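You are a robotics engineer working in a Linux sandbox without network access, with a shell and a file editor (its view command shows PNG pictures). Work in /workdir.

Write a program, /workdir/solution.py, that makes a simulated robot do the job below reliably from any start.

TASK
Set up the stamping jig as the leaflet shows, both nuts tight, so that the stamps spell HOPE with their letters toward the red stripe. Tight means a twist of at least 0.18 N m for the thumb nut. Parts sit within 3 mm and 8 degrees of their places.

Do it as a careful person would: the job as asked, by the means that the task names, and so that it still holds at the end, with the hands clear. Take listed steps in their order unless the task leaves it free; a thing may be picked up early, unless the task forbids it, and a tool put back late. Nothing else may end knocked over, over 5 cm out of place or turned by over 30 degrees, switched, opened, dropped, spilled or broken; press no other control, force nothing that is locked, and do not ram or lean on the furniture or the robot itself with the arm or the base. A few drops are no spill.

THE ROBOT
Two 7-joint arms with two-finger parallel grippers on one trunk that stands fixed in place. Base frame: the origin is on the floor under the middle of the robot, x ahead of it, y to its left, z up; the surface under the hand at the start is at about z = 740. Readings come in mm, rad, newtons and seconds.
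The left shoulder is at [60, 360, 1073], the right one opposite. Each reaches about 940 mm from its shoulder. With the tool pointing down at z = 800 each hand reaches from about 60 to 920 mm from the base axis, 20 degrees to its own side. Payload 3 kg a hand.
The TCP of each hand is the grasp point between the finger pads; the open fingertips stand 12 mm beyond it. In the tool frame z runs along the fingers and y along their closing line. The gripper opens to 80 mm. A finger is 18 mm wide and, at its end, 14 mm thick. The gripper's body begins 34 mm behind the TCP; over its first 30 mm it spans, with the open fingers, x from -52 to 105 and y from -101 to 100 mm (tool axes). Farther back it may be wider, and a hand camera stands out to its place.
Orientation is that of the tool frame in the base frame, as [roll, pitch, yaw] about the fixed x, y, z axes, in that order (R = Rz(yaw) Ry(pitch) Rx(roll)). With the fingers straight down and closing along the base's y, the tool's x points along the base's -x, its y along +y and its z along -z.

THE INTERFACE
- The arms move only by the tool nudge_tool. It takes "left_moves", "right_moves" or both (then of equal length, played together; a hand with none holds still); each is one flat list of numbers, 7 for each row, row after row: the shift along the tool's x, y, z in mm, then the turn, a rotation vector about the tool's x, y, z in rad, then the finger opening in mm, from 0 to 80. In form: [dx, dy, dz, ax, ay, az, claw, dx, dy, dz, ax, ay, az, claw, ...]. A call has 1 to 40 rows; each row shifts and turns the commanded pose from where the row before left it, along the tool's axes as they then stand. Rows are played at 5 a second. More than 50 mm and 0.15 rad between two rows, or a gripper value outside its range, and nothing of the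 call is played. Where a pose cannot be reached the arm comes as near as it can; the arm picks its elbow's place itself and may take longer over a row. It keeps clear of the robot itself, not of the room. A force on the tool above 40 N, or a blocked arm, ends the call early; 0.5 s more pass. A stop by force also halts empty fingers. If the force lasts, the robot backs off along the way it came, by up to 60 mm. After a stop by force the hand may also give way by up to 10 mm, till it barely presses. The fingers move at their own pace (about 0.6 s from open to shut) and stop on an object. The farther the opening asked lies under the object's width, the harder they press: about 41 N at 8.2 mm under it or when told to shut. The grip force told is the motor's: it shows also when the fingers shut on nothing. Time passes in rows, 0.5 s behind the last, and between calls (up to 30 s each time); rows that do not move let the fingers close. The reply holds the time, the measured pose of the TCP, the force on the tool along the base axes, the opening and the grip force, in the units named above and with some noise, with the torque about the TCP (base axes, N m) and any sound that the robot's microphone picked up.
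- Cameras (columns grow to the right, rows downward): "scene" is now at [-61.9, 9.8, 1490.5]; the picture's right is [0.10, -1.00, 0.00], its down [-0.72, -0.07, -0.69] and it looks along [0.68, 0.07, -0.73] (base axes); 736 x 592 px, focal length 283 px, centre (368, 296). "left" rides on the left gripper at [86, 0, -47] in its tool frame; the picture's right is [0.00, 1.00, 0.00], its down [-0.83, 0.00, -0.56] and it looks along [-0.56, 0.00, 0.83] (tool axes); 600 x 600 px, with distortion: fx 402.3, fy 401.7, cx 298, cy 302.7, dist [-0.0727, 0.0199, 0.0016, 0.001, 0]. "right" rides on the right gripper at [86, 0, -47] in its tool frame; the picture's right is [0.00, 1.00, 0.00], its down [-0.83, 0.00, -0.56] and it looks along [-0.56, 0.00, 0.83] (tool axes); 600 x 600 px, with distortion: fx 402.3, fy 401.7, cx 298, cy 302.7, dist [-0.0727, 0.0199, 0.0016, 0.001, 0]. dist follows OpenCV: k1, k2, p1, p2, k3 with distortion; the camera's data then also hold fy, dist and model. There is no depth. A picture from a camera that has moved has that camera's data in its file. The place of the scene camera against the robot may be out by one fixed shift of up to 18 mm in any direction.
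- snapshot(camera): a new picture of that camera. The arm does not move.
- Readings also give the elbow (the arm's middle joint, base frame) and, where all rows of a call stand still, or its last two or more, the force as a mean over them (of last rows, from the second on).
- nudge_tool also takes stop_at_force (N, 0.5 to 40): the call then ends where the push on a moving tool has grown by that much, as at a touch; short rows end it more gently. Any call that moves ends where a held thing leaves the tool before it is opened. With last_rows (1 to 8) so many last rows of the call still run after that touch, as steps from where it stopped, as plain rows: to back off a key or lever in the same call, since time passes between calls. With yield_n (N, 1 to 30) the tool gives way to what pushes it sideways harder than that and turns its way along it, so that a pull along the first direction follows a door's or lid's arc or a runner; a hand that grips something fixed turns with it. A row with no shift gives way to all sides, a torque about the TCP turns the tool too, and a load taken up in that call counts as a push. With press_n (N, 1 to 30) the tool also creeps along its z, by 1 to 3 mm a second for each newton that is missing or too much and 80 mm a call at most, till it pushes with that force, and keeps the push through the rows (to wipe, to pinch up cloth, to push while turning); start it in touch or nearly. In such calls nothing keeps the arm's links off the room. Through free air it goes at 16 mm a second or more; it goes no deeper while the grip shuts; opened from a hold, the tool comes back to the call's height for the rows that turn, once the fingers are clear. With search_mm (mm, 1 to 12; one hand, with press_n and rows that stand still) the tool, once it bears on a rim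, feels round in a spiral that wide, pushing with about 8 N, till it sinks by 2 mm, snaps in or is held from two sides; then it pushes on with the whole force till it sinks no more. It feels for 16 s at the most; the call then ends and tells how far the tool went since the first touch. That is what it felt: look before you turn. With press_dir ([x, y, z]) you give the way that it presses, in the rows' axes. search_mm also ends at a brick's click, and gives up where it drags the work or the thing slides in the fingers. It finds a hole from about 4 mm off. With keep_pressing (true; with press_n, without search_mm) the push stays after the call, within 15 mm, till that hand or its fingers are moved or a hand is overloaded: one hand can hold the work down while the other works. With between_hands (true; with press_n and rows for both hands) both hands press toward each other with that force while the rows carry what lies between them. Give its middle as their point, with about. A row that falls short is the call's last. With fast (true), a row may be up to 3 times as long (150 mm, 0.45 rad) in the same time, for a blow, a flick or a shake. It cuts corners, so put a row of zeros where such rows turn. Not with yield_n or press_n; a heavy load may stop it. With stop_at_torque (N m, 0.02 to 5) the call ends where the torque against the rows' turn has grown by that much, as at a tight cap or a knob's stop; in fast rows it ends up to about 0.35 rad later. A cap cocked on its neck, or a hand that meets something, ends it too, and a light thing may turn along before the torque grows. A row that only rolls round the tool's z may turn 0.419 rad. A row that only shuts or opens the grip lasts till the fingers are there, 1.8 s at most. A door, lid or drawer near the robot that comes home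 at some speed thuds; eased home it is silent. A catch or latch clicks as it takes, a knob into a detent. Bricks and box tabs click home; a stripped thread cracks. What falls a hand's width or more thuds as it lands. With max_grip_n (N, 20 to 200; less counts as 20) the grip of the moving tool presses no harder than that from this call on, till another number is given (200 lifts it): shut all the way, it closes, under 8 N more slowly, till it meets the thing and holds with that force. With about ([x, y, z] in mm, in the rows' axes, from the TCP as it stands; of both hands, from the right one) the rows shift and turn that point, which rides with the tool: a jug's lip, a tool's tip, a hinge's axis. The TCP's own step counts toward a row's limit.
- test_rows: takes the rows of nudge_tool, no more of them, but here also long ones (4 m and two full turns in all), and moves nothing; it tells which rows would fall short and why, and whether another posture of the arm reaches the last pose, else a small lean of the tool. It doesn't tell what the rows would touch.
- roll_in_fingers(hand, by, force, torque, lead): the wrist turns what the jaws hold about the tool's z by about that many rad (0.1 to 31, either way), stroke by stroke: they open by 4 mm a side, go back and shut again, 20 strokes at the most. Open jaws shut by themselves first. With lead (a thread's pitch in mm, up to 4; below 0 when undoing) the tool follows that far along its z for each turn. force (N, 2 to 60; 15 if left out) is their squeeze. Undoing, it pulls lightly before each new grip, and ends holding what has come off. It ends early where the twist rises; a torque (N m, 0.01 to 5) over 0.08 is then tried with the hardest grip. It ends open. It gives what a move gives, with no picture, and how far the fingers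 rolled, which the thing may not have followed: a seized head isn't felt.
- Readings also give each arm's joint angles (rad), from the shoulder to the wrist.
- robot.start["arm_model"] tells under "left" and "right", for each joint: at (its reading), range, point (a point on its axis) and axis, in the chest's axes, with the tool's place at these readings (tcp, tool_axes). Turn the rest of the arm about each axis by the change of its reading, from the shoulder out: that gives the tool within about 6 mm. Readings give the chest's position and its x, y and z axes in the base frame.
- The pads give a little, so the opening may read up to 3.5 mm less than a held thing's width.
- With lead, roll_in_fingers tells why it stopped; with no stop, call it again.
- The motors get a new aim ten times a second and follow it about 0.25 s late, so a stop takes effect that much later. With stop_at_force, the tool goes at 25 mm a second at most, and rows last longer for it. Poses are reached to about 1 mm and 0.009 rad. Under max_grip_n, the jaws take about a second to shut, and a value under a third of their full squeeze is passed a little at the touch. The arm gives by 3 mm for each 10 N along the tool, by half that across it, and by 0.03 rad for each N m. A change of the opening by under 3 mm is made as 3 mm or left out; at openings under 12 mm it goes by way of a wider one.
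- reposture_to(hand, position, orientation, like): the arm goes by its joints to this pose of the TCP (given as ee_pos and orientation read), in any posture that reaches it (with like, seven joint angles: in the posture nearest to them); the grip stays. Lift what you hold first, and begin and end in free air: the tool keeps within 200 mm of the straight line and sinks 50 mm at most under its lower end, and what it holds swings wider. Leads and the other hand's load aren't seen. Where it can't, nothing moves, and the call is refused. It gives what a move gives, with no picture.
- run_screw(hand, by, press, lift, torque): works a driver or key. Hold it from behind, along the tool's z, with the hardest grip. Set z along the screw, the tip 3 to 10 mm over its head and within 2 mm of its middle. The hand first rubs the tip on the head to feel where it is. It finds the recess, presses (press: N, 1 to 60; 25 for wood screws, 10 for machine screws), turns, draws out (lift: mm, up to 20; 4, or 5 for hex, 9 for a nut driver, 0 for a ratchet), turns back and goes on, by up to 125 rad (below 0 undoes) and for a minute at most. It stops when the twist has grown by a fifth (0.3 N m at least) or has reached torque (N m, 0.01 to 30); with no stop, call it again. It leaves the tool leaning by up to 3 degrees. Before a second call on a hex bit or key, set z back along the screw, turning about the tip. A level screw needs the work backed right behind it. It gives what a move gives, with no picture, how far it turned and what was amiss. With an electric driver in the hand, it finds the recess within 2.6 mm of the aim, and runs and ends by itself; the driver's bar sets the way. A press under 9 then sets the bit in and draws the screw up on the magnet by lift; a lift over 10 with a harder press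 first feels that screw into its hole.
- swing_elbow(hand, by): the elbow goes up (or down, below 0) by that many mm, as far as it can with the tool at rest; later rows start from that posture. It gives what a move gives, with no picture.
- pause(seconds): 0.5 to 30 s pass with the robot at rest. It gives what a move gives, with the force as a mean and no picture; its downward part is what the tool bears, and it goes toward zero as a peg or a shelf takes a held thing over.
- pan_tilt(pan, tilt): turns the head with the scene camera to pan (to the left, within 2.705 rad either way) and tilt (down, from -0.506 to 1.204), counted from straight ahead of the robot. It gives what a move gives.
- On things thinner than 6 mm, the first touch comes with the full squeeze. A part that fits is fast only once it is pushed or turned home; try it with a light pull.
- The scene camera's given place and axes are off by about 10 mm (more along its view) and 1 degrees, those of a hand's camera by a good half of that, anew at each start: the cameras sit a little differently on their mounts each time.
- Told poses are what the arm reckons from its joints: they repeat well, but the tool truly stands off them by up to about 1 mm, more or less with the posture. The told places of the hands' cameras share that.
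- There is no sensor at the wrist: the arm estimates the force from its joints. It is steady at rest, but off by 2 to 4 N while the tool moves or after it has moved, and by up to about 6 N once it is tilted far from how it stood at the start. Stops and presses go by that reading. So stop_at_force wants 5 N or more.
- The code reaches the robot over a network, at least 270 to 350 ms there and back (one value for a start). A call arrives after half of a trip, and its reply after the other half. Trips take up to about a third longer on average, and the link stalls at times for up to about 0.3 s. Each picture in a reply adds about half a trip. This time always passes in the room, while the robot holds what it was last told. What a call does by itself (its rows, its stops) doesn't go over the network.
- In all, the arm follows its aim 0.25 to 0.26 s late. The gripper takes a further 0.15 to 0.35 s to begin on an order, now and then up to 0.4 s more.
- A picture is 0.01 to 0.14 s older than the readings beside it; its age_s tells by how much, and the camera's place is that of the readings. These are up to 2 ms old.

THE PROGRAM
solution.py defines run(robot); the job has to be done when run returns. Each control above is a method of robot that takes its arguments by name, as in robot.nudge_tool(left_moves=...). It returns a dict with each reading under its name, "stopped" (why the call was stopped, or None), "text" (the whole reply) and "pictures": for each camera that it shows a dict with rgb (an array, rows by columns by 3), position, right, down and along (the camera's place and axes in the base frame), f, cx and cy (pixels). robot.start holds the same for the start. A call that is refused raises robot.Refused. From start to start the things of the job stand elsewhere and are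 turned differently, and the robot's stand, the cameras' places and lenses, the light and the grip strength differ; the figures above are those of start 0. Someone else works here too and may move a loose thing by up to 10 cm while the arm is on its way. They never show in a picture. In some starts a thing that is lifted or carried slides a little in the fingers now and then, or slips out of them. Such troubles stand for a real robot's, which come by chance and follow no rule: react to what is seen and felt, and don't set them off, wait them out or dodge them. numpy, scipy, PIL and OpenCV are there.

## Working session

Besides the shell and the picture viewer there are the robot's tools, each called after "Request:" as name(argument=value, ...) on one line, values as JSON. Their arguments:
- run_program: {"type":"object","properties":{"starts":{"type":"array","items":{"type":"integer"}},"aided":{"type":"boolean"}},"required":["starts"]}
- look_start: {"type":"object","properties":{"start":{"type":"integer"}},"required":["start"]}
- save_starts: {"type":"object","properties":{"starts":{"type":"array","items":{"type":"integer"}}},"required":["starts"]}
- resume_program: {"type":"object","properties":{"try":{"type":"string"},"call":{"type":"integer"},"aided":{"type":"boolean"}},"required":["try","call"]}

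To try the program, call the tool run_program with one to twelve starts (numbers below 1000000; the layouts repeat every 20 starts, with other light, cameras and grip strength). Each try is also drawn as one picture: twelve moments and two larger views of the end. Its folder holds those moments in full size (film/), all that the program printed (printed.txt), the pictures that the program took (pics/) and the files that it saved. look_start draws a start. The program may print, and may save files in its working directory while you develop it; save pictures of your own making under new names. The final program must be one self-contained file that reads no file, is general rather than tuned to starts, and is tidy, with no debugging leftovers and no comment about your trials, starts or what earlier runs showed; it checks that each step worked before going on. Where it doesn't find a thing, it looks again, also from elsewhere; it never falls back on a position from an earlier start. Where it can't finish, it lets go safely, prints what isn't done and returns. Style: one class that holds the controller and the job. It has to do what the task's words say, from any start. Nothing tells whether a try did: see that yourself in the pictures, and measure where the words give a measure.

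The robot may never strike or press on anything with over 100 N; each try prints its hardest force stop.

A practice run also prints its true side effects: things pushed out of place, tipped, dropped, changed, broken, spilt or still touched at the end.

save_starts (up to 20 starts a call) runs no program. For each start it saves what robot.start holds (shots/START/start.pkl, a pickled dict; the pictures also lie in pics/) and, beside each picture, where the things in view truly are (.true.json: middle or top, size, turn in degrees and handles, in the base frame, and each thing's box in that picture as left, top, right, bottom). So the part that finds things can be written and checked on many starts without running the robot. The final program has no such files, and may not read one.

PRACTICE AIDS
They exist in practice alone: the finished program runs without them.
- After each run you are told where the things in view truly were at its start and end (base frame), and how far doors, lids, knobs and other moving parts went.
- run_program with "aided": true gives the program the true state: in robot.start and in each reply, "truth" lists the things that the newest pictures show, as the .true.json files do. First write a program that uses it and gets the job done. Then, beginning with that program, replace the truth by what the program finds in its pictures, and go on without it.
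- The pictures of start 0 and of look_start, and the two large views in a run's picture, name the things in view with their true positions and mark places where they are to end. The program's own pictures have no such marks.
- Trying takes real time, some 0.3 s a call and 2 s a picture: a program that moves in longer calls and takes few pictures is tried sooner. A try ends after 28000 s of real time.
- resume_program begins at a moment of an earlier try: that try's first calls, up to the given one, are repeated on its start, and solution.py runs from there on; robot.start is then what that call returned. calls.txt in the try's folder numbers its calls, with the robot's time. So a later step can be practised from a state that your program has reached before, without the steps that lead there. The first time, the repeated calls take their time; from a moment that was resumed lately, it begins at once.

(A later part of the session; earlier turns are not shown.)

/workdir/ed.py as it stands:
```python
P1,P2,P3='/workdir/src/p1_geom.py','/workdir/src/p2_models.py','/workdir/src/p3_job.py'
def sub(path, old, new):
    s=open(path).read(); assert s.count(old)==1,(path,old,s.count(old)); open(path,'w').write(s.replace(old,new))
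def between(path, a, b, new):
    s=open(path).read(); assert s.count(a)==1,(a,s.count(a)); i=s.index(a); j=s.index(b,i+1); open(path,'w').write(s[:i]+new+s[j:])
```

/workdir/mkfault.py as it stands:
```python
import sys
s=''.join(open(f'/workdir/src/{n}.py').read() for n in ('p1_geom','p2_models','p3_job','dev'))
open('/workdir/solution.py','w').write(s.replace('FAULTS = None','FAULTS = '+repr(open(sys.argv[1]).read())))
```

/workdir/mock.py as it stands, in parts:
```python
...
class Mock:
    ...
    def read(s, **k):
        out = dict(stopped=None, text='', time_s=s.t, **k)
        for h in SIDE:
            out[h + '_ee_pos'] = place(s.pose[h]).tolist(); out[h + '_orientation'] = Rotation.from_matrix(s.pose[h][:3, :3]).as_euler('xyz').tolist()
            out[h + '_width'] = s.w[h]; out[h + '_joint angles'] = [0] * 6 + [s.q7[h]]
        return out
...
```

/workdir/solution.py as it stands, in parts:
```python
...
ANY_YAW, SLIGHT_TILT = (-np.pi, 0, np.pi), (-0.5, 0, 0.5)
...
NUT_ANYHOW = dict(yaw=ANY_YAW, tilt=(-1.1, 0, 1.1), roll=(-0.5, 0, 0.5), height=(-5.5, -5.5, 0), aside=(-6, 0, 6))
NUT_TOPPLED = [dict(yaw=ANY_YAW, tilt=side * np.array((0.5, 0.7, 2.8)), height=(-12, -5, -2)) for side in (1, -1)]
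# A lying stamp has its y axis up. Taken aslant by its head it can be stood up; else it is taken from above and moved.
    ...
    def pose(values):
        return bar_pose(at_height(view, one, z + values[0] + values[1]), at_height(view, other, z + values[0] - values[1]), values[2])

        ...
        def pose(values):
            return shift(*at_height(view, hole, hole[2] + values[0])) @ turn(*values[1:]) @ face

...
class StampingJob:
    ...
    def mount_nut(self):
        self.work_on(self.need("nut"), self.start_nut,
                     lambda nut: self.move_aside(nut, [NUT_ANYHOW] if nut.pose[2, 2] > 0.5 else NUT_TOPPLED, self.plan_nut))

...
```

```bash
tail -n +6 /tmp/bash_jobs.1000/556afebc11e7/stdout
```

```text
ok   14 lay3 k0 (65,-84) yaw26 cpu42 nr(yaw115,lean11,o40,m10.7) aside[ -20. -150.]0 nr(yaw30,lean0,o40,m11.5)
nut-up 24 3
FAIL 1 lay11 k0 (127,-227) yaw162 cpu15 !!the nut cannot be reached mount_nut>work_on !!no nut is in sight mount_nut>need RuntimeError('no nut is in sight')
FAIL 8 lay15 k0 (137,-150) yaw104 cpu19 !!the nut cannot be reached mount_nut>work_on !!no nut is in sight mount_nut>need RuntimeError('no nut is in sight')
FAIL 6 lay11 k0 (-34,-128) yaw-45 cpu109 nr(yaw39,lean28,o40,m9.4) aside[ -51. -120.]103 nr(yaw149,lean36,o35,m9.6) aside[ -51. -120.]76 nr(yaw149,lean35,o34,m9.6) aside[ -51. -120.]75 nr(yaw149,lean35,o33,m9.6) aside[ -51. -120.]76 nr(yaw149,lean51,o39,m9.0) aside[ -51. -120.]92 nr(yaw149,lean46,o3
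FAIL 12 lay13 k0 (126,-207) yaw-115 cpu116 dragr[ 126. -185.] dragr[ 118. -165.] dragr[ 118. -187.] dragr[ 118. -208.] dragr[ 126. -188.] dragr[ 126. -167.] dragr[ 118. -187.] dragr[ 118. -208.] dragr[ 126. -188.]
FAIL 19 lay13 k0 (120,-169) yaw-158 cpu114 dragr[ 120. -148.] dragr[ 112. -128.] dragr[ 104. -108.] dragr[ 112. -128.] dragr[ 104. -108.] dragr[ 112. -128.] dragr[ 104. -108.] dragr[ 112. -128.] dragr[ 104. -108.]
FAIL 23 lay0 k0 (-67,25) yaw-11 cpu78 nr(yaw23,lean27,o40,m9.3) aside[ -51. -120.]104 nr(yaw149,lean35,o38,m9.7) aside[ -51. -120.]75 nr(yaw149,lean34,o38,m9.7) aside[ -51. -120.]75 nr(yaw149,lean36,o40,m9.8) aside[ -51. -120.]77 nr(yaw149,lean39,o40,m9.1) aside[ -51. -120.]80 nr(yaw149,lean36,o40,m
ok   0 lay17 k0 (-54,-272) yaw-174 cpu11 nr(yaw-57,lean28,o40,m9.4) aside[ -51. -230.]103 nr(yaw-172,lean10,o40,m10.4) aside[ -50. -230.]50 nr(yaw90,lean0,o40,m11.5)
ok   2 lay17 k0 (-110,-169) yaw57 cpu15 nr(yaw23,lean23,o40,m9.3) aside[ -50. -229.]107 nr(yaw103,lean12,o40,m10.7) aside[ -50. -230.]32 nr(yaw90,lean0,o40,m11.5)
ok   3 lay16 k0 (-62,63) yaw30 cpu13 nr(yaw19,lean28,o40,m9.3) aside[-51. 190.]103 nr(yaw172,lean9,o40,m10.5) aside[-50. 190.]40 nl(yaw-90,lean0,o40,m11.5)
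ok   4 lay15 k0 (11,140) yaw-151 cpu12 nr(yaw-18,lean28,o40,m9.3) aside[-51. 190.]102 nr(yaw-149,lean9,o40,m10.5) aside[-50. 190.]44 nl(yaw-90,lean0,o40,m11.5)
nut-rim 28 5
FAIL 1 lay11 k0 (127,-227) yaw162 cpu16 !!the nut cannot be reached mount_nut>work_on !!no nut is in sight mount_nut>need RuntimeError('no nut is in sight')
FAIL 19 lay13 k0 (120,-169) yaw-158 cpu116 dragr[ 135. -206.] dragr[ 135. -184.] dragr[ 135. -206.] dragr[ 135. -184.] dragr[ 135. -206.] dragr[ 135. -184.] dragr[ 135. -206.] dragr[ 135. -184.] dragr[ 135. -206.]
ok   0 lay17 k0 (-54,-272) yaw-174 cpu8 nr(yaw-84,lean8,o40,m10.6) aside[ -50. -230.]42 nr(yaw90,lean0,o40,m11.5)
ok   2 lay17 k0 (-110,-169) yaw57 cpu11 nr(yaw147,lean20,o40,m11.0) aside[ -50. -190.]21 nr(yaw90,lean0,o40,m11.5)
ok   4 lay15 k0 (11,140) yaw-151 cpu16 nr(yaw119,lean8,o40,m10.5) aside[-50. 190.]58 nl(yaw-90,lean0,o40,m11.5)
ok   5 lay14 k0 (89,-63) yaw-77 cpu11 nr(yaw13,lean11,o40,m10.4) aside[ -50. -230.]51 nr(yaw90,lean0,o40,m11.5)
```

```bash
cd /workdir && export OMP_NUM_THREADS=1 OPENBLAS_NUM_THREADS=1 && python - <<'E'
from ed import *
sub(P2,'NUT_TOPPLED = [dict(yaw=ANY_YAW, tilt=side * np.array((0.5, 0.7, 2.8)), height=(-12, -5, -2)) for side in (1, -1)]','NUT_TOPPLED = dict(NUT_ANYHOW, tilt=ANY_YAW, height=(-12, -5, -2))')
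sub(P3,'[NUT_ANYHOW] if nut.pose[2, 2] > 0.5 else NUT_TOPPLED','[NUT_ANYHOW if nut.pose[2, 2] > 0.5 else NUT_TOPPLED]')
for p in (P2,): s=open(p).read().replace('ANY_YAW','ANY_ANGLE'); open(p,'w').write(s)
E
(for k in nut-up nut-rim; do python mc.py $k 0 30 > /tmp/mc_$k.txt 2>&1; done) > /dev/null 2>&1 &
sleep 1; python mkfault.py faults.txt && python -m py_compile solution.py
```

```text
(no output)
```

Request:
run_program(starts=[60,61,63,64,66,69,70,72,73,75,76,79], aided=true)

```text
start 60: the program ran to its end; ended at 0 s after 0 calls; force stops 0; side effects: none; picture: runs/025_start60/film.png
truly, at the start (base frame, mm): brass name plate middle [612.0, 240.0, 760.0], turned -90.0 degrees; stamp guide middle [570.0, 100.0, 759.0], turned -88.0 degrees; blue letter stamp middle [702.0, -155.0, 785.0], turned -90.0 degrees; yellow letter stamp middle [702.0, -75.0, 785.0], turned -90.0 degrees; green letter stamp middle [702.0, -195.0, 785.0], turned -90.0 degrees; orange letter stamp middle [702.0, -115.0, 785.0], turned -90.0 degrees; thumb nut middle [767.0, -203.0, 756.0], turned 167.0 degrees; thumb nut middle [649.0, -223.0, 756.0], turned 60.0 degrees; wax tin middle [612.0, -560.0, 748.0], turned -90.0 degrees; pendant box middle [522.0, -560.0, 749.0], turned -86.0 degrees; stamping jig middle [637.0, 50.0, 777.0], turned -90.0 degrees; brown job board middle [667.0, 50.0, 755.0], turned -90.0 degrees; teal mailer left inner wall middle [432.0, -586.0, 741.0], turned to -0.0 degrees (shut 90.0, open 0.0); teal mailer left wall top middle [432.0, -615.0, 741.0], turned to -0.0 degrees (shut 90.0, open 0.0); teal mailer left lid wing middle [587.0, -664.0, 741.0], turned to 0.0 degrees (shut 90.0, open 0.0); teal mailer left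 back ear middle [509.0, -653.0, 741.0], turned to 0.0 degrees (shut 90.0, open 0.0)
truly, at the end (base frame, mm): brass name plate middle [612.0, 240.0, 760.0], turned -90.0 degrees; stamp guide middle [570.0, 100.0, 759.0], turned -88.0 degrees; blue letter stamp middle [702.0, -155.0, 785.0], turned -90.0 degrees; yellow letter stamp middle [702.0, -75.0, 785.0], turned -90.0 degrees; green letter stamp middle [702.0, -195.0, 785.0], turned -90.0 degrees; orange letter stamp middle [702.0, -115.0, 785.0], turned -90.0 degrees; thumb nut middle [767.0, -203.0, 756.0], turned 167.0 degrees; thumb nut middle [649.0, -223.0, 756.0], turned 60.0 degrees; wax tin middle [612.0, -560.0, 748.0], turned -90.0 degrees; pendant box middle [522.0, -560.0, 749.0], turned -86.0 degrees; stamping jig middle [637.0, 50.0, 777.0], turned -90.0 degrees; brown job board middle [667.0, 50.0, 755.0], turned -90.0 degrees; teal mailer left inner wall middle [432.0, -586.0, 741.0], turned to -0.0 degrees (shut 90.0, open 0.0); teal mailer left wall top middle [432.0, -615.0, 741.0], turned to -0.0 degrees (shut 90.0, open 0.0); teal mailer left lid wing middle [587.0, -664.0, 741.0], turned to 0.0 degrees (shut 90.0, open 0.0); teal mailer left back ear middle [509.0, -653.0, 741.0], turned to 0.0 degrees (shut 90.0, open 0.0)
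truly, parts that move: teal mailer left inner wall turns from 90 (shut) to 0 (open) degrees: -0 at the start, -0 to -0 on the way, -0 at the end; teal mailer left wall top turns from 90 (shut) to 0 (open) degrees: -0 at the start, -0 to -0 on the way, -0 at the end; teal mailer left lid wing turns from 90 (shut) to 0 (open) degrees: 0 at the start, 0 to 0 on the way, 0 at the end; teal mailer left back ear turns from 90 (shut) to 0 (open) degrees: 0 at the start, 0 to 0 on the way, 0 at the end
EXC AttributeError("Can't get local object 'setup.<locals>.ins'")

start 61: the program ran to its end; ended at 0 s after 0 calls; force stops 0; side effects: none; picture: runs/025_start61/film.png
truly, at the start (base frame, mm): brass name plate middle [562.0, 240.0, 760.0], turned -90.0 degrees; stamp guide middle [632.0, 240.0, 759.0], turned -90.0 degrees; blue letter stamp middle [652.0, -155.0, 785.0], turned -90.0 degrees; yellow letter stamp middle [652.0, -75.0, 785.0], turned -90.0 degrees; green letter stamp middle [652.0, -195.0, 785.0], turned -90.0 degrees; orange letter stamp middle [652.0, -115.0, 785.0], turned -90.0 degrees; thumb nut middle [696.0, -147.0, 756.0], turned 71.0 degrees; thumb nut middle [599.0, -166.0, 756.0], turned 28.0 degrees; stamping jig middle [587.0, 50.0, 777.0], turned -90.0 degrees; brown job board middle [617.0, 50.0, 755.0], turned -90.0 degrees; wax tin middle [562.0, -560.0, 748.0], turned -90.0 degrees; pendant box middle [472.0, -560.0, 749.0], turned -86.0 degrees; teal mailer left inner wall middle [382.0, -586.0, 741.0], turned to -0.0 degrees (shut 90.0, open 0.0); stamping jig leaflet middle [862.0, 46.0, 873.0], turned -89.0 degrees; teal mailer left lid wing middle [537.0, -664.0, 741.0], turned to 0.0 degrees (shut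 90.0, open 0.0); teal mailer left wall top middle [382.0, -615.0, 741.0], turned to -0.0 degrees (shut 90.0, open 0.0)
truly, at the end (base frame, mm): brass name plate middle [562.0, 240.0, 760.0], turned -90.0 degrees; stamp guide middle [632.0, 240.0, 759.0], turned -90.0 degrees; blue letter stamp middle [652.0, -155.0, 785.0], turned -90.0 degrees; yellow letter stamp middle [652.0, -75.0, 785.0], turned -90.0 degrees; green letter stamp middle [652.0, -195.0, 785.0], turned -90.0 degrees; orange letter stamp middle [652.0, -115.0, 785.0], turned -90.0 degrees; thumb nut middle [696.0, -147.0, 756.0], turned 71.0 degrees; thumb nut middle [599.0, -166.0, 756.0], turned 28.0 degrees; stamping jig middle [587.0, 50.0, 777.0], turned -90.0 degrees; brown job board middle [617.0, 50.0, 755.0], turned -90.0 degrees; wax tin middle [562.0, -560.0, 748.0], turned -90.0 degrees; pendant box middle [472.0, -560.0, 749.0], turned -86.0 degrees; teal mailer left inner wall middle [382.0, -586.0, 741.0], turned to -0.0 degrees (shut 90.0, open 0.0); stamping jig leaflet middle [862.0, 46.0, 873.0], turned -89.0 degrees; teal mailer left lid wing middle [537.0, -664.0, 741.0], turned to 0.0 degrees (shut 90.0, open 0.0); teal mailer left wall top middle [382.0, -615.0, 741.0], turned to -0.0 degrees (shut 90.0, open 0.0)
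truly, parts that move: teal mailer left inner wall turns from 90 (shut) to 0 (open) degrees: -0 at the start, -0 to -0 on the way, -0 at the end; teal mailer left lid wing turns from 90 (shut) to 0 (open) degrees: 0 at the start, 0 to 0 on the way, 0 at the end; teal mailer left wall top turns from 90 (shut) to 0 (open) degrees: -0 at the start, -0 to -0 on the way, -0 at the end
EXC AttributeError("Can't get local object 'setup.<locals>.ins'")

start 63: the program ran to its end; ended at 0 s after 0 calls; force stops 0; side effects: none; picture: runs/025_start63/film.png
truly, at the start (base frame, mm): brass name plate middle [612.0, 240.0, 760.0], turned -90.0 degrees; stamp guide middle [682.0, 240.0, 759.0], turned -90.0 degrees; blue letter stamp middle [702.0, -155.0, 785.0], turned -90.0 degrees; yellow letter stamp middle [702.0, -75.0, 785.0], turned -90.0 degrees; green letter stamp middle [702.0, -195.0, 785.0], turned -90.0 degrees; orange letter stamp middle [702.0, -115.0, 785.0], turned -90.0 degrees; thumb nut middle [560.0, 175.0, 756.0], turned -107.0 degrees; thumb nut middle [595.0, -137.0, 756.0], turned -144.0 degrees; stamping jig middle [637.0, 50.0, 777.0], turned -90.0 degrees; brown job board middle [667.0, 50.0, 755.0], turned -90.0 degrees
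truly, at the end (base frame, mm): brass name plate middle [612.0, 240.0, 760.0], turned -90.0 degrees; stamp guide middle [682.0, 240.0, 759.0], turned -90.0 degrees; blue letter stamp middle [702.0, -155.0, 785.0], turned -90.0 degrees; yellow letter stamp middle [702.0, -75.0, 785.0], turned -90.0 degrees; green letter stamp middle [702.0, -195.0, 785.0], turned -90.0 degrees; orange letter stamp middle [702.0, -115.0, 785.0], turned -90.0 degrees; thumb nut middle [560.0, 175.0, 756.0], turned -107.0 degrees; thumb nut middle [595.0, -137.0, 756.0], turned -144.0 degrees; stamping jig middle [637.0, 50.0, 777.0], turned -90.0 degrees; brown job board middle [667.0, 50.0, 755.0], turned -90.0 degrees
EXC AttributeError("Can't get local object 'setup.<locals>.ins'")

start 64: the program ran to its end; ended at 0 s after 0 calls; force stops 0; side effects: none; picture: runs/025_start64/film.png
truly, at the start (base frame, mm): brass name plate middle [612.0, 240.0, 760.0], turned -90.0 degrees; stamp guide middle [682.0, 240.0, 759.0], turned -90.0 degrees; blue letter stamp middle [702.0, -155.0, 785.0], turned -90.0 degrees; yellow letter stamp middle [702.0, -75.0, 785.0], turned -90.0 degrees; green letter stamp middle [702.0, -195.0, 785.0], turned -90.0 degrees; orange letter stamp middle [702.0, -115.0, 785.0], turned -90.0 degrees; thumb nut middle [785.0, -104.0, 751.0], turned 70.0 degrees; thumb nut middle [786.0, -218.0, 749.0], turned -69.0 degrees; stamping jig middle [637.0, 50.0, 777.0], turned -90.0 degrees; brown job board middle [667.0, 50.0, 755.0], turned -90.0 degrees; wax tin middle [612.0, -560.0, 748.0], turned -90.0 degrees; pendant box middle [522.0, -560.0, 749.0], turned -86.0 degrees; stamping jig leaflet middle [942.0, -2.0, 873.0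], turned -83.0 degrees; teal mailer left inner wall middle [432.0, -586.0, 741.0], turned to -0.0 degrees (shut 90.0, open 0.0)
truly, at the end (base frame, mm): brass name plate middle [612.0, 240.0, 760.0], turned -90.0 degrees; stamp guide middle [682.0, 240.0, 759.0], turned -90.0 degrees; blue letter stamp middle [702.0, -155.0, 785.0], turned -90.0 degrees; yellow letter stamp middle [702.0, -75.0, 785.0], turned -90.0 degrees; green letter stamp middle [702.0, -195.0, 785.0], turned -90.0 degrees; orange letter stamp middle [702.0, -115.0, 785.0], turned -90.0 degrees; thumb nut middle [785.0, -104.0, 751.0], turned 70.0 degrees; thumb nut middle [786.0, -218.0, 749.0], turned -69.0 degrees; stamping jig middle [637.0, 50.0, 777.0], turned -90.0 degrees; brown job board middle [667.0, 50.0, 755.0], turned -90.0 degrees; wax tin middle [612.0, -560.0, 748.0], turned -90.0 degrees; pendant box middle [522.0, -560.0, 749.0], turned -86.0 degrees; stamping jig leaflet middle [942.0, -2.0, 873.0], turned -83.0 degrees; teal mailer left inner wall middle [432.0, -586.0, 741.0], turned to -0.0 degrees (shut 90.0, open 0.0)
truly, parts that move: teal mailer left inner wall turns from 90 (shut) to 0 (open) degrees: -0 at the start, -0 to -0 on the way, -0 at the end
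EXC AttributeError("Can't get local object 'setup.<locals>.ins'")

start 66: the program ran to its end; ended at 0 s after 0 calls; force stops 0; side effects: none; picture: runs/025_start66/film.png
truly, at the start (base frame, mm): brass name plate middle [612.0, 240.0, 760.0], turned -90.0 degrees; stamp guide middle [682.0, 240.0, 759.0], turned -90.0 degrees; blue letter stamp middle [702.0, -155.0, 785.0], turned -90.0 degrees; yellow letter stamp middle [702.0, -75.0, 785.0], turned -90.0 degrees; green letter stamp middle [702.0, -195.0, 785.0], turned -90.0 degrees; orange letter stamp middle [702.0, -115.0, 785.0], turned -90.0 degrees; thumb nut middle [569.0, 133.0, 756.0], turned -175.0 degrees; thumb nut middle [642.0, -224.0, 756.0], turned -127.0 degrees; stamping jig middle [637.0, 50.0, 777.0], turned -90.0 degrees; brown job board middle [667.0, 50.0, 755.0], turned -90.0 degrees; pendant box middle [522.0, -560.0, 749.0], turned -86.0 degrees; wax tin middle [612.0, -560.0, 748.0], turned -90.0 degrees
truly, at the end (base frame, mm): brass name plate middle [612.0, 240.0, 760.0], turned -90.0 degrees; stamp guide middle [682.0, 240.0, 759.0], turned -90.0 degrees; blue letter stamp middle [702.0, -155.0, 785.0], turned -90.0 degrees; yellow letter stamp middle [702.0, -75.0, 785.0], turned -90.0 degrees; green letter stamp middle [702.0, -195.0, 785.0], turned -90.0 degrees; orange letter stamp middle [702.0, -115.0, 785.0], turned -90.0 degrees; thumb nut middle [569.0, 133.0, 756.0], turned -175.0 degrees; thumb nut middle [642.0, -224.0, 756.0], turned -127.0 degrees; stamping jig middle [637.0, 50.0, 777.0], turned -90.0 degrees; brown job board middle [667.0, 50.0, 755.0], turned -90.0 degrees; pendant box middle [522.0, -560.0, 749.0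], turned -86.0 degrees; wax tin middle [612.0, -560.0, 748.0], turned -90.0 degrees
EXC AttributeError("Can't get local object 'setup.<locals>.ins'")

start 69: the program ran to its end; ended at 0 s after 0 calls; force stops 0; side effects: none; picture: runs/025_start69/film.png
truly, at the start (base frame, mm): brass name plate middle [662.0, 190.0, 760.0], turned -90.0 degrees; stamp guide middle [732.0, 190.0, 759.0], turned -90.0 degrees; blue letter stamp middle [752.0, -205.0, 785.0], turned -90.0 degrees; yellow letter stamp middle [752.0, -125.0, 785.0], turned -90.0 degrees; green letter stamp middle [752.0, -245.0, 785.0], turned -90.0 degrees; orange letter stamp middle [752.0, -165.0, 785.0], turned -90.0 degrees; thumb nut middle [619.0, 150.0, 756.0], turned 153.0 degrees; thumb nut middle [824.0, -192.0, 756.0], turned -160.0 degrees; stamping jig middle [687.0, 0.0, 777.0], turned -90.0 degrees; brown job board middle [717.0, 0.0, 755.0], turned -90.0 degrees
truly, at the end (base frame, mm): brass name plate middle [662.0, 190.0, 760.0], turned -90.0 degrees; stamp guide middle [732.0, 190.0, 759.0], turned -90.0 degrees; blue letter stamp middle [752.0, -205.0, 785.0], turned -90.0 degrees; yellow letter stamp middle [752.0, -125.0, 785.0], turned -90.0 degrees; green letter stamp middle [752.0, -245.0, 785.0], turned -90.0 degrees; orange letter stamp middle [752.0, -165.0, 785.0], turned -90.0 degrees; thumb nut middle [619.0, 150.0, 756.0], turned 153.0 degrees; thumb nut middle [824.0, -192.0, 756.0], turned -160.0 degrees; stamping jig middle [687.0, 0.0, 777.0], turned -90.0 degrees; brown job board middle [717.0, 0.0, 755.0], turned -90.0 degrees
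EXC AttributeError("Can't get local object 'setup.<locals>.ins'")

start 70: the program ran to its end; ended at 0 s after 0 calls; force stops 0; side effects: none; picture: runs/025_start70/film.png
truly, at the start (base frame, mm): brass name plate middle [662.0, 240.0, 760.0], turned -90.0 degrees; stamp guide middle [732.0, 240.0, 759.0], turned -90.0 degrees; blue letter stamp middle [752.0, -155.0, 785.0], turned -90.0 degrees; yellow letter stamp middle [752.0, -75.0, 785.0], turned -90.0 degrees; green letter stamp middle [752.0, -195.0, 785.0], turned -90.0 degrees; orange letter stamp middle [752.0, -115.0, 785.0], turned -90.0 degrees; thumb nut middle [837.0, -146.0, 749.0], turned 67.0 degrees; thumb nut middle [619.0, -23.0, 756.0], turned 146.0 degrees; stamping jig middle [687.0, 50.0, 777.0], turned -90.0 degrees; pendant box middle [572.0, -560.0, 749.0], turned -86.0 degrees; wax tin middle [662.0, -560.0, 748.0], turned -90.0 degrees; brown job board middle [717.0, 50.0, 755.0], turned -90.0 degrees; teal mailer left inner wall middle [482.0, -586.0, 741.0], turned to -0.0 degrees (shut 90.0, open 0.0); teal mailer left wall top middle [482.0, -615.0, 741.0], turned to -0.0 degrees (shut 90.0, open 0.0); teal mailer left back ear middle [559.0, -653.0, 741.0], turned to 0.0 degrees (shut 90.0, open 0.0); teal mailer left outer wall middle [482.0, -645.0, 741.0], turned to -0.0 degrees (shut 90.0, open 0.0)
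truly, at the end (base frame, mm): brass name plate middle [662.0, 240.0, 760.0], turned -90.0 degrees; stamp guide middle [732.0, 240.0, 759.0], turned -90.0 degrees; blue letter stamp middle [752.0, -155.0, 785.0], turned -90.0 degrees; yellow letter stamp middle [752.0, -75.0, 785.0], turned -90.0 degrees; green letter stamp middle [752.0, -195.0, 785.0], turned -90.0 degrees; orange letter stamp middle [752.0, -115.0, 785.0], turned -90.0 degrees; thumb nut middle [837.0, -146.0, 749.0], turned 67.0 degrees; thumb nut middle [619.0, -23.0, 756.0], turned 146.0 degrees; stamping jig middle [687.0, 50.0, 777.0], turned -90.0 degrees; pendant box middle [572.0, -560.0, 749.0], turned -86.0 degrees; wax tin middle [662.0, -560.0, 748.0], turned -90.0 degrees; brown job board middle [717.0, 50.0, 755.0], turned -90.0 degrees; teal mailer left inner wall middle [482.0, -586.0, 741.0], turned to -0.0 degrees (shut 90.0, open 0.0); teal mailer left wall top middle [482.0, -615.0, 741.0], turned to -0.0 degrees (shut 90.0, open 0.0); teal mailer left back ear middle [559.0, -653.0, 741.0], turned to 0.0 degrees (shut 90.0, open 0.0); teal mailer left outer wall middle [482.0, -645.0, 741.0], turned to -0.0 degrees (shut 90.0, open 0.0)
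truly, parts that move: teal mailer left inner wall turns from 90 (shut) to 0 (open) degrees: -0 at the start, -0 to -0 on the way, -0 at the end; teal mailer left wall top turns from 90 (shut) to 0 (open) degrees: -0 at the start, -0 to -0 on the way, -0 at the end; teal mailer left back ear turns from 90 (shut) to 0 (open) degrees: 0 at the start, 0 to 0 on the way, 0 at the end; teal mailer left outer wall turns from 90 (shut) to 0 (open) degrees: -0 at the start, -0 to -0 on the way, -0 at the end
EXC AttributeError("Can't get local object 'setup.<locals>.ins'")

start 72: the program ran to its end; ended at 0 s after 0 calls; force stops 0; side effects: none; picture: runs/025_start72/film.png
truly, at the start (base frame, mm): brass name plate middle [662.0, 290.0, 760.0], turned -90.0 degrees; stamp guide middle [615.0, 169.0, 759.0], turned -88.0 degrees; blue letter stamp middle [752.0, -105.0, 785.0], turned -90.0 degrees; yellow letter stamp middle [752.0, -25.0, 785.0], turned -90.0 degrees; green letter stamp middle [752.0, -145.0, 785.0], turned -90.0 degrees; orange letter stamp middle [752.0, -65.0, 785.0], turned -90.0 degrees; thumb nut middle [838.0, -143.0, 749.0], turned -144.0 degrees; thumb nut middle [706.0, -155.0, 756.0], turned 28.0 degrees; stamping jig middle [687.0, 100.0, 777.0], turned -90.0 degrees; pendant box middle [572.0, -510.0, 749.0], turned -86.0 degrees; brown job board middle [717.0, 100.0, 755.0], turned -90.0 degrees; wax tin middle [662.0, -510.0, 748.0], turned -90.0 degrees; teal mailer left inner wall middle [482.0, -536.0, 741.0], turned to -0.0 degrees (shut 90.0, open 0.0)
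truly, at the end (base frame, mm): brass name plate middle [662.0, 290.0, 760.0], turned -90.0 degrees; stamp guide middle [615.0, 169.0, 759.0], turned -88.0 degrees; blue letter stamp middle [752.0, -105.0, 785.0], turned -90.0 degrees; yellow letter stamp middle [752.0, -25.0, 785.0], turned -90.0 degrees; green letter stamp middle [752.0, -145.0, 785.0], turned -90.0 degrees; orange letter stamp middle [752.0, -65.0, 785.0], turned -90.0 degrees; thumb nut middle [838.0, -143.0, 749.0], turned -144.0 degrees; thumb nut middle [706.0, -155.0, 756.0], turned 28.0 degrees; stamping jig middle [687.0, 100.0, 777.0], turned -90.0 degrees; pendant box middle [572.0, -510.0, 749.0], turned -86.0 degrees; brown job board middle [717.0, 100.0, 755.0], turned -90.0 degrees; wax tin middle [662.0, -510.0, 748.0], turned -90.0 degrees; teal mailer left inner wall middle [482.0, -536.0, 741.0], turned to -0.0 degrees (shut 90.0, open 0.0)
truly, parts that move: teal mailer left inner wall turns from 90 (shut) to 0 (open) degrees: -0 at the start, -0 to -0 on the way, -0 at the end
EXC AttributeError("Can't get local object 'setup.<locals>.ins'")

start 73: the program ran to its end; ended at 0 s after 0 calls; force stops 0; side effects: none; picture: runs/025_start73/film.png
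truly, at the start (base frame, mm): brass name plate middle [662.0, 240.0, 760.0], turned -90.0 degrees; stamp guide middle [596.0, 188.0, 757.0], turned 71.0 degrees; blue letter stamp middle [752.0, -155.0, 785.0], turned -90.0 degrees; yellow letter stamp middle [752.0, -75.0, 785.0], turned -90.0 degrees; green letter stamp middle [752.0, -195.0, 785.0], turned -90.0 degrees; orange letter stamp middle [752.0, -115.0, 785.0], turned -90.0 degrees; thumb nut middle [710.0, -197.0, 756.0], turned 95.0 degrees; thumb nut middle [608.0, -181.0, 756.0], turned -17.0 degrees; stamping jig middle [687.0, 50.0, 777.0], turned -90.0 degrees; brown job board middle [717.0, 50.0, 755.0], turned -90.0 degrees; pendant box middle [572.0, -560.0, 749.0], turned -86.0 degrees; wax tin middle [662.0, -560.0, 748.0], turned -90.0 degrees; teal mailer left inner wall middle [482.0, -586.0, 741.0], turned to -0.0 degrees (shut 90.0, open 0.0)
truly, at the end (base frame, mm): brass name plate middle [662.0, 240.0, 760.0], turned -90.0 degrees; stamp guide middle [596.0, 188.0, 757.0], turned 71.0 degrees; blue letter stamp middle [752.0, -155.0, 785.0], turned -90.0 degrees; yellow letter stamp middle [752.0, -75.0, 785.0], turned -90.0 degrees; green letter stamp middle [752.0, -195.0, 785.0], turned -90.0 degrees; orange letter stamp middle [752.0, -115.0, 785.0], turned -90.0 degrees; thumb nut middle [710.0, -197.0, 756.0], turned 95.0 degrees; thumb nut middle [608.0, -181.0, 756.0], turned -17.0 degrees; stamping jig middle [687.0, 50.0, 777.0], turned -90.0 degrees; brown job board middle [717.0, 50.0, 755.0], turned -90.0 degrees; pendant box middle [572.0, -560.0, 749.0], turned -86.0 degrees; wax tin middle [662.0, -560.0, 748.0], turned -90.0 degrees; teal mailer left inner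 wall middle [482.0, -586.0, 741.0], turned to -0.0 degrees (shut 90.0, open 0.0)
truly, parts that move: teal mailer left inner wall turns from 90 (shut) to 0 (open) degrees: -0 at the start, -0 to -0 on the way, -0 at the end
EXC AttributeError("Can't get local object 'setup.<locals>.ins'")

start 75: the program ran to its end; ended at 0 s after 0 calls; force stops 0; side effects: none; picture: runs/025_start75/film.png
truly, at the start (base frame, mm): brass name plate middle [562.0, 290.0, 760.0], turned -90.0 degrees; stamp guide middle [632.0, 290.0, 759.0], turned -90.0 degrees; blue letter stamp middle [652.0, -105.0, 785.0], turned -90.0 degrees; yellow letter stamp middle [652.0, -25.0, 785.0], turned -90.0 degrees; green letter stamp middle [652.0, -145.0, 785.0], turned -90.0 degrees; orange letter stamp middle [652.0, -65.0, 785.0], turned -90.0 degrees; thumb nut middle [497.0, 80.0, 749.0], turned 6.0 degrees; thumb nut middle [611.0, -123.0, 756.0], turned -19.0 degrees; stamping jig middle [587.0, 100.0, 777.0], turned -90.0 degrees; brown job board middle [617.0, 100.0, 755.0], turned -90.0 degrees; stamping jig leaflet middle [865.0, 44.0, 873.0], turned -94.0 degrees
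truly, at the end (base frame, mm): brass name plate middle [562.0, 290.0, 760.0], turned -90.0 degrees; stamp guide middle [632.0, 290.0, 759.0], turned -90.0 degrees; blue letter stamp middle [652.0, -105.0, 785.0], turned -90.0 degrees; yellow letter stamp middle [652.0, -25.0, 785.0], turned -90.0 degrees; green letter stamp middle [652.0, -145.0, 785.0], turned -90.0 degrees; orange letter stamp middle [652.0, -65.0, 785.0], turned -90.0 degrees; thumb nut middle [497.0, 80.0, 749.0], turned 6.0 degrees; thumb nut middle [611.0, -123.0, 756.0], turned -19.0 degrees; stamping jig middle [587.0, 100.0, 777.0], turned -90.0 degrees; brown job board middle [617.0, 100.0, 755.0], turned -90.0 degrees; stamping jig leaflet middle [865.0, 44.0, 873.0], turned -94.0 degrees
EXC AttributeError("Can't get local object 'setup.<locals>.ins'")

start 76: the program ran to its end; ended at 0 s after 0 calls; force stops 0; side effects: none; picture: runs/025_start76/film.png
truly, at the start (base frame, mm): brass name plate middle [562.0, 290.0, 760.0], turned -90.0 degrees; stamp guide middle [631.0, 275.0, 759.0], turned 97.0 degrees; blue letter stamp middle [652.0, -105.0, 785.0], turned -90.0 degrees; yellow letter stamp middle [652.0, -25.0, 785.0], turned -90.0 degrees; green letter stamp middle [652.0, -145.0, 785.0], turned -90.0 degrees; orange letter stamp middle [652.0, -65.0, 785.0], turned -90.0 degrees; thumb nut middle [697.0, -53.0, 756.0], turned -145.0 degrees; thumb nut middle [498.0, -105.0, 750.0], turned -105.0 degrees; stamping jig middle [587.0, 100.0, 777.0], turned -90.0 degrees; brown job board middle [617.0, 100.0, 755.0], turned -90.0 degrees; stamping jig leaflet middle [880.0, 171.0, 873.0], turned -92.0 degrees
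truly, at the end (base frame, mm): brass name plate middle [562.0, 290.0, 760.0], turned -90.0 degrees; stamp guide middle [631.0, 275.0, 759.0], turned 97.0 degrees; blue letter stamp middle [652.0, -105.0, 785.0], turned -90.0 degrees; yellow letter stamp middle [652.0, -25.0, 785.0], turned -90.0 degrees; green letter stamp middle [652.0, -145.0, 785.0], turned -90.0 degrees; orange letter stamp middle [652.0, -65.0, 785.0], turned -90.0 degrees; thumb nut middle [697.0, -53.0, 756.0], turned -145.0 degrees; thumb nut middle [498.0, -105.0, 750.0], turned -105.0 degrees; stamping jig middle [587.0, 100.0, 777.0], turned -90.0 degrees; brown job board middle [617.0, 100.0, 755.0], turned -90.0 degrees; stamping jig leaflet middle [880.0, 171.0, 873.0], turned -92.0 degrees
EXC AttributeError("Can't get local object 'setup.<locals>.ins'")

start 79: the program ran to its end; ended at 0 s after 0 calls; force stops 0; side effects: none; picture: runs/025_start79/film.png
truly, at the start (base frame, mm): brass name plate middle [562.0, 190.0, 760.0], turned -90.0 degrees; stamp guide middle [632.0, 190.0, 759.0], turned -90.0 degrees; blue letter stamp middle [652.0, -205.0, 785.0], turned -90.0 degrees; yellow letter stamp middle [652.0, -125.0, 785.0], turned -90.0 degrees; green letter stamp middle [652.0, -245.0, 785.0], turned -90.0 degrees; orange letter stamp middle [652.0, -165.0, 785.0], turned -90.0 degrees; thumb nut middle [569.0, -243.0, 756.0], turned 177.0 degrees; thumb nut middle [497.0, -235.0, 750.0], turned 87.0 degrees; stamping jig middle [587.0, 0.0, 777.0], turned -90.0 degrees; stamping jig leaflet middle [884.0, 55.0, 873.0], turned -85.0 degrees; brown job board middle [617.0, 0.0, 755.0], turned -90.0 degrees
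truly, at the end (base frame, mm): brass name plate middle [562.0, 190.0, 760.0], turned -90.0 degrees; stamp guide middle [632.0, 190.0, 759.0], turned -90.0 degrees; blue letter stamp middle [652.0, -205.0, 785.0], turned -90.0 degrees; yellow letter stamp middle [652.0, -125.0, 785.0], turned -90.0 degrees; green letter stamp middle [652.0, -245.0, 785.0], turned -90.0 degrees; orange letter stamp middle [652.0, -165.0, 785.0], turned -90.0 degrees; thumb nut middle [569.0, -243.0, 756.0], turned 177.0 degrees; thumb nut middle [497.0, -235.0, 750.0], turned 87.0 degrees; stamping jig middle [587.0, 0.0, 777.0], turned -90.0 degrees; stamping jig leaflet middle [884.0, 55.0, 873.0], turned -85.0 degrees; brown job board middle [617.0, 0.0, 755.0], turned -90.0 degrees
EXC AttributeError("Can't get local object 'setup.<locals>.ins'")
```

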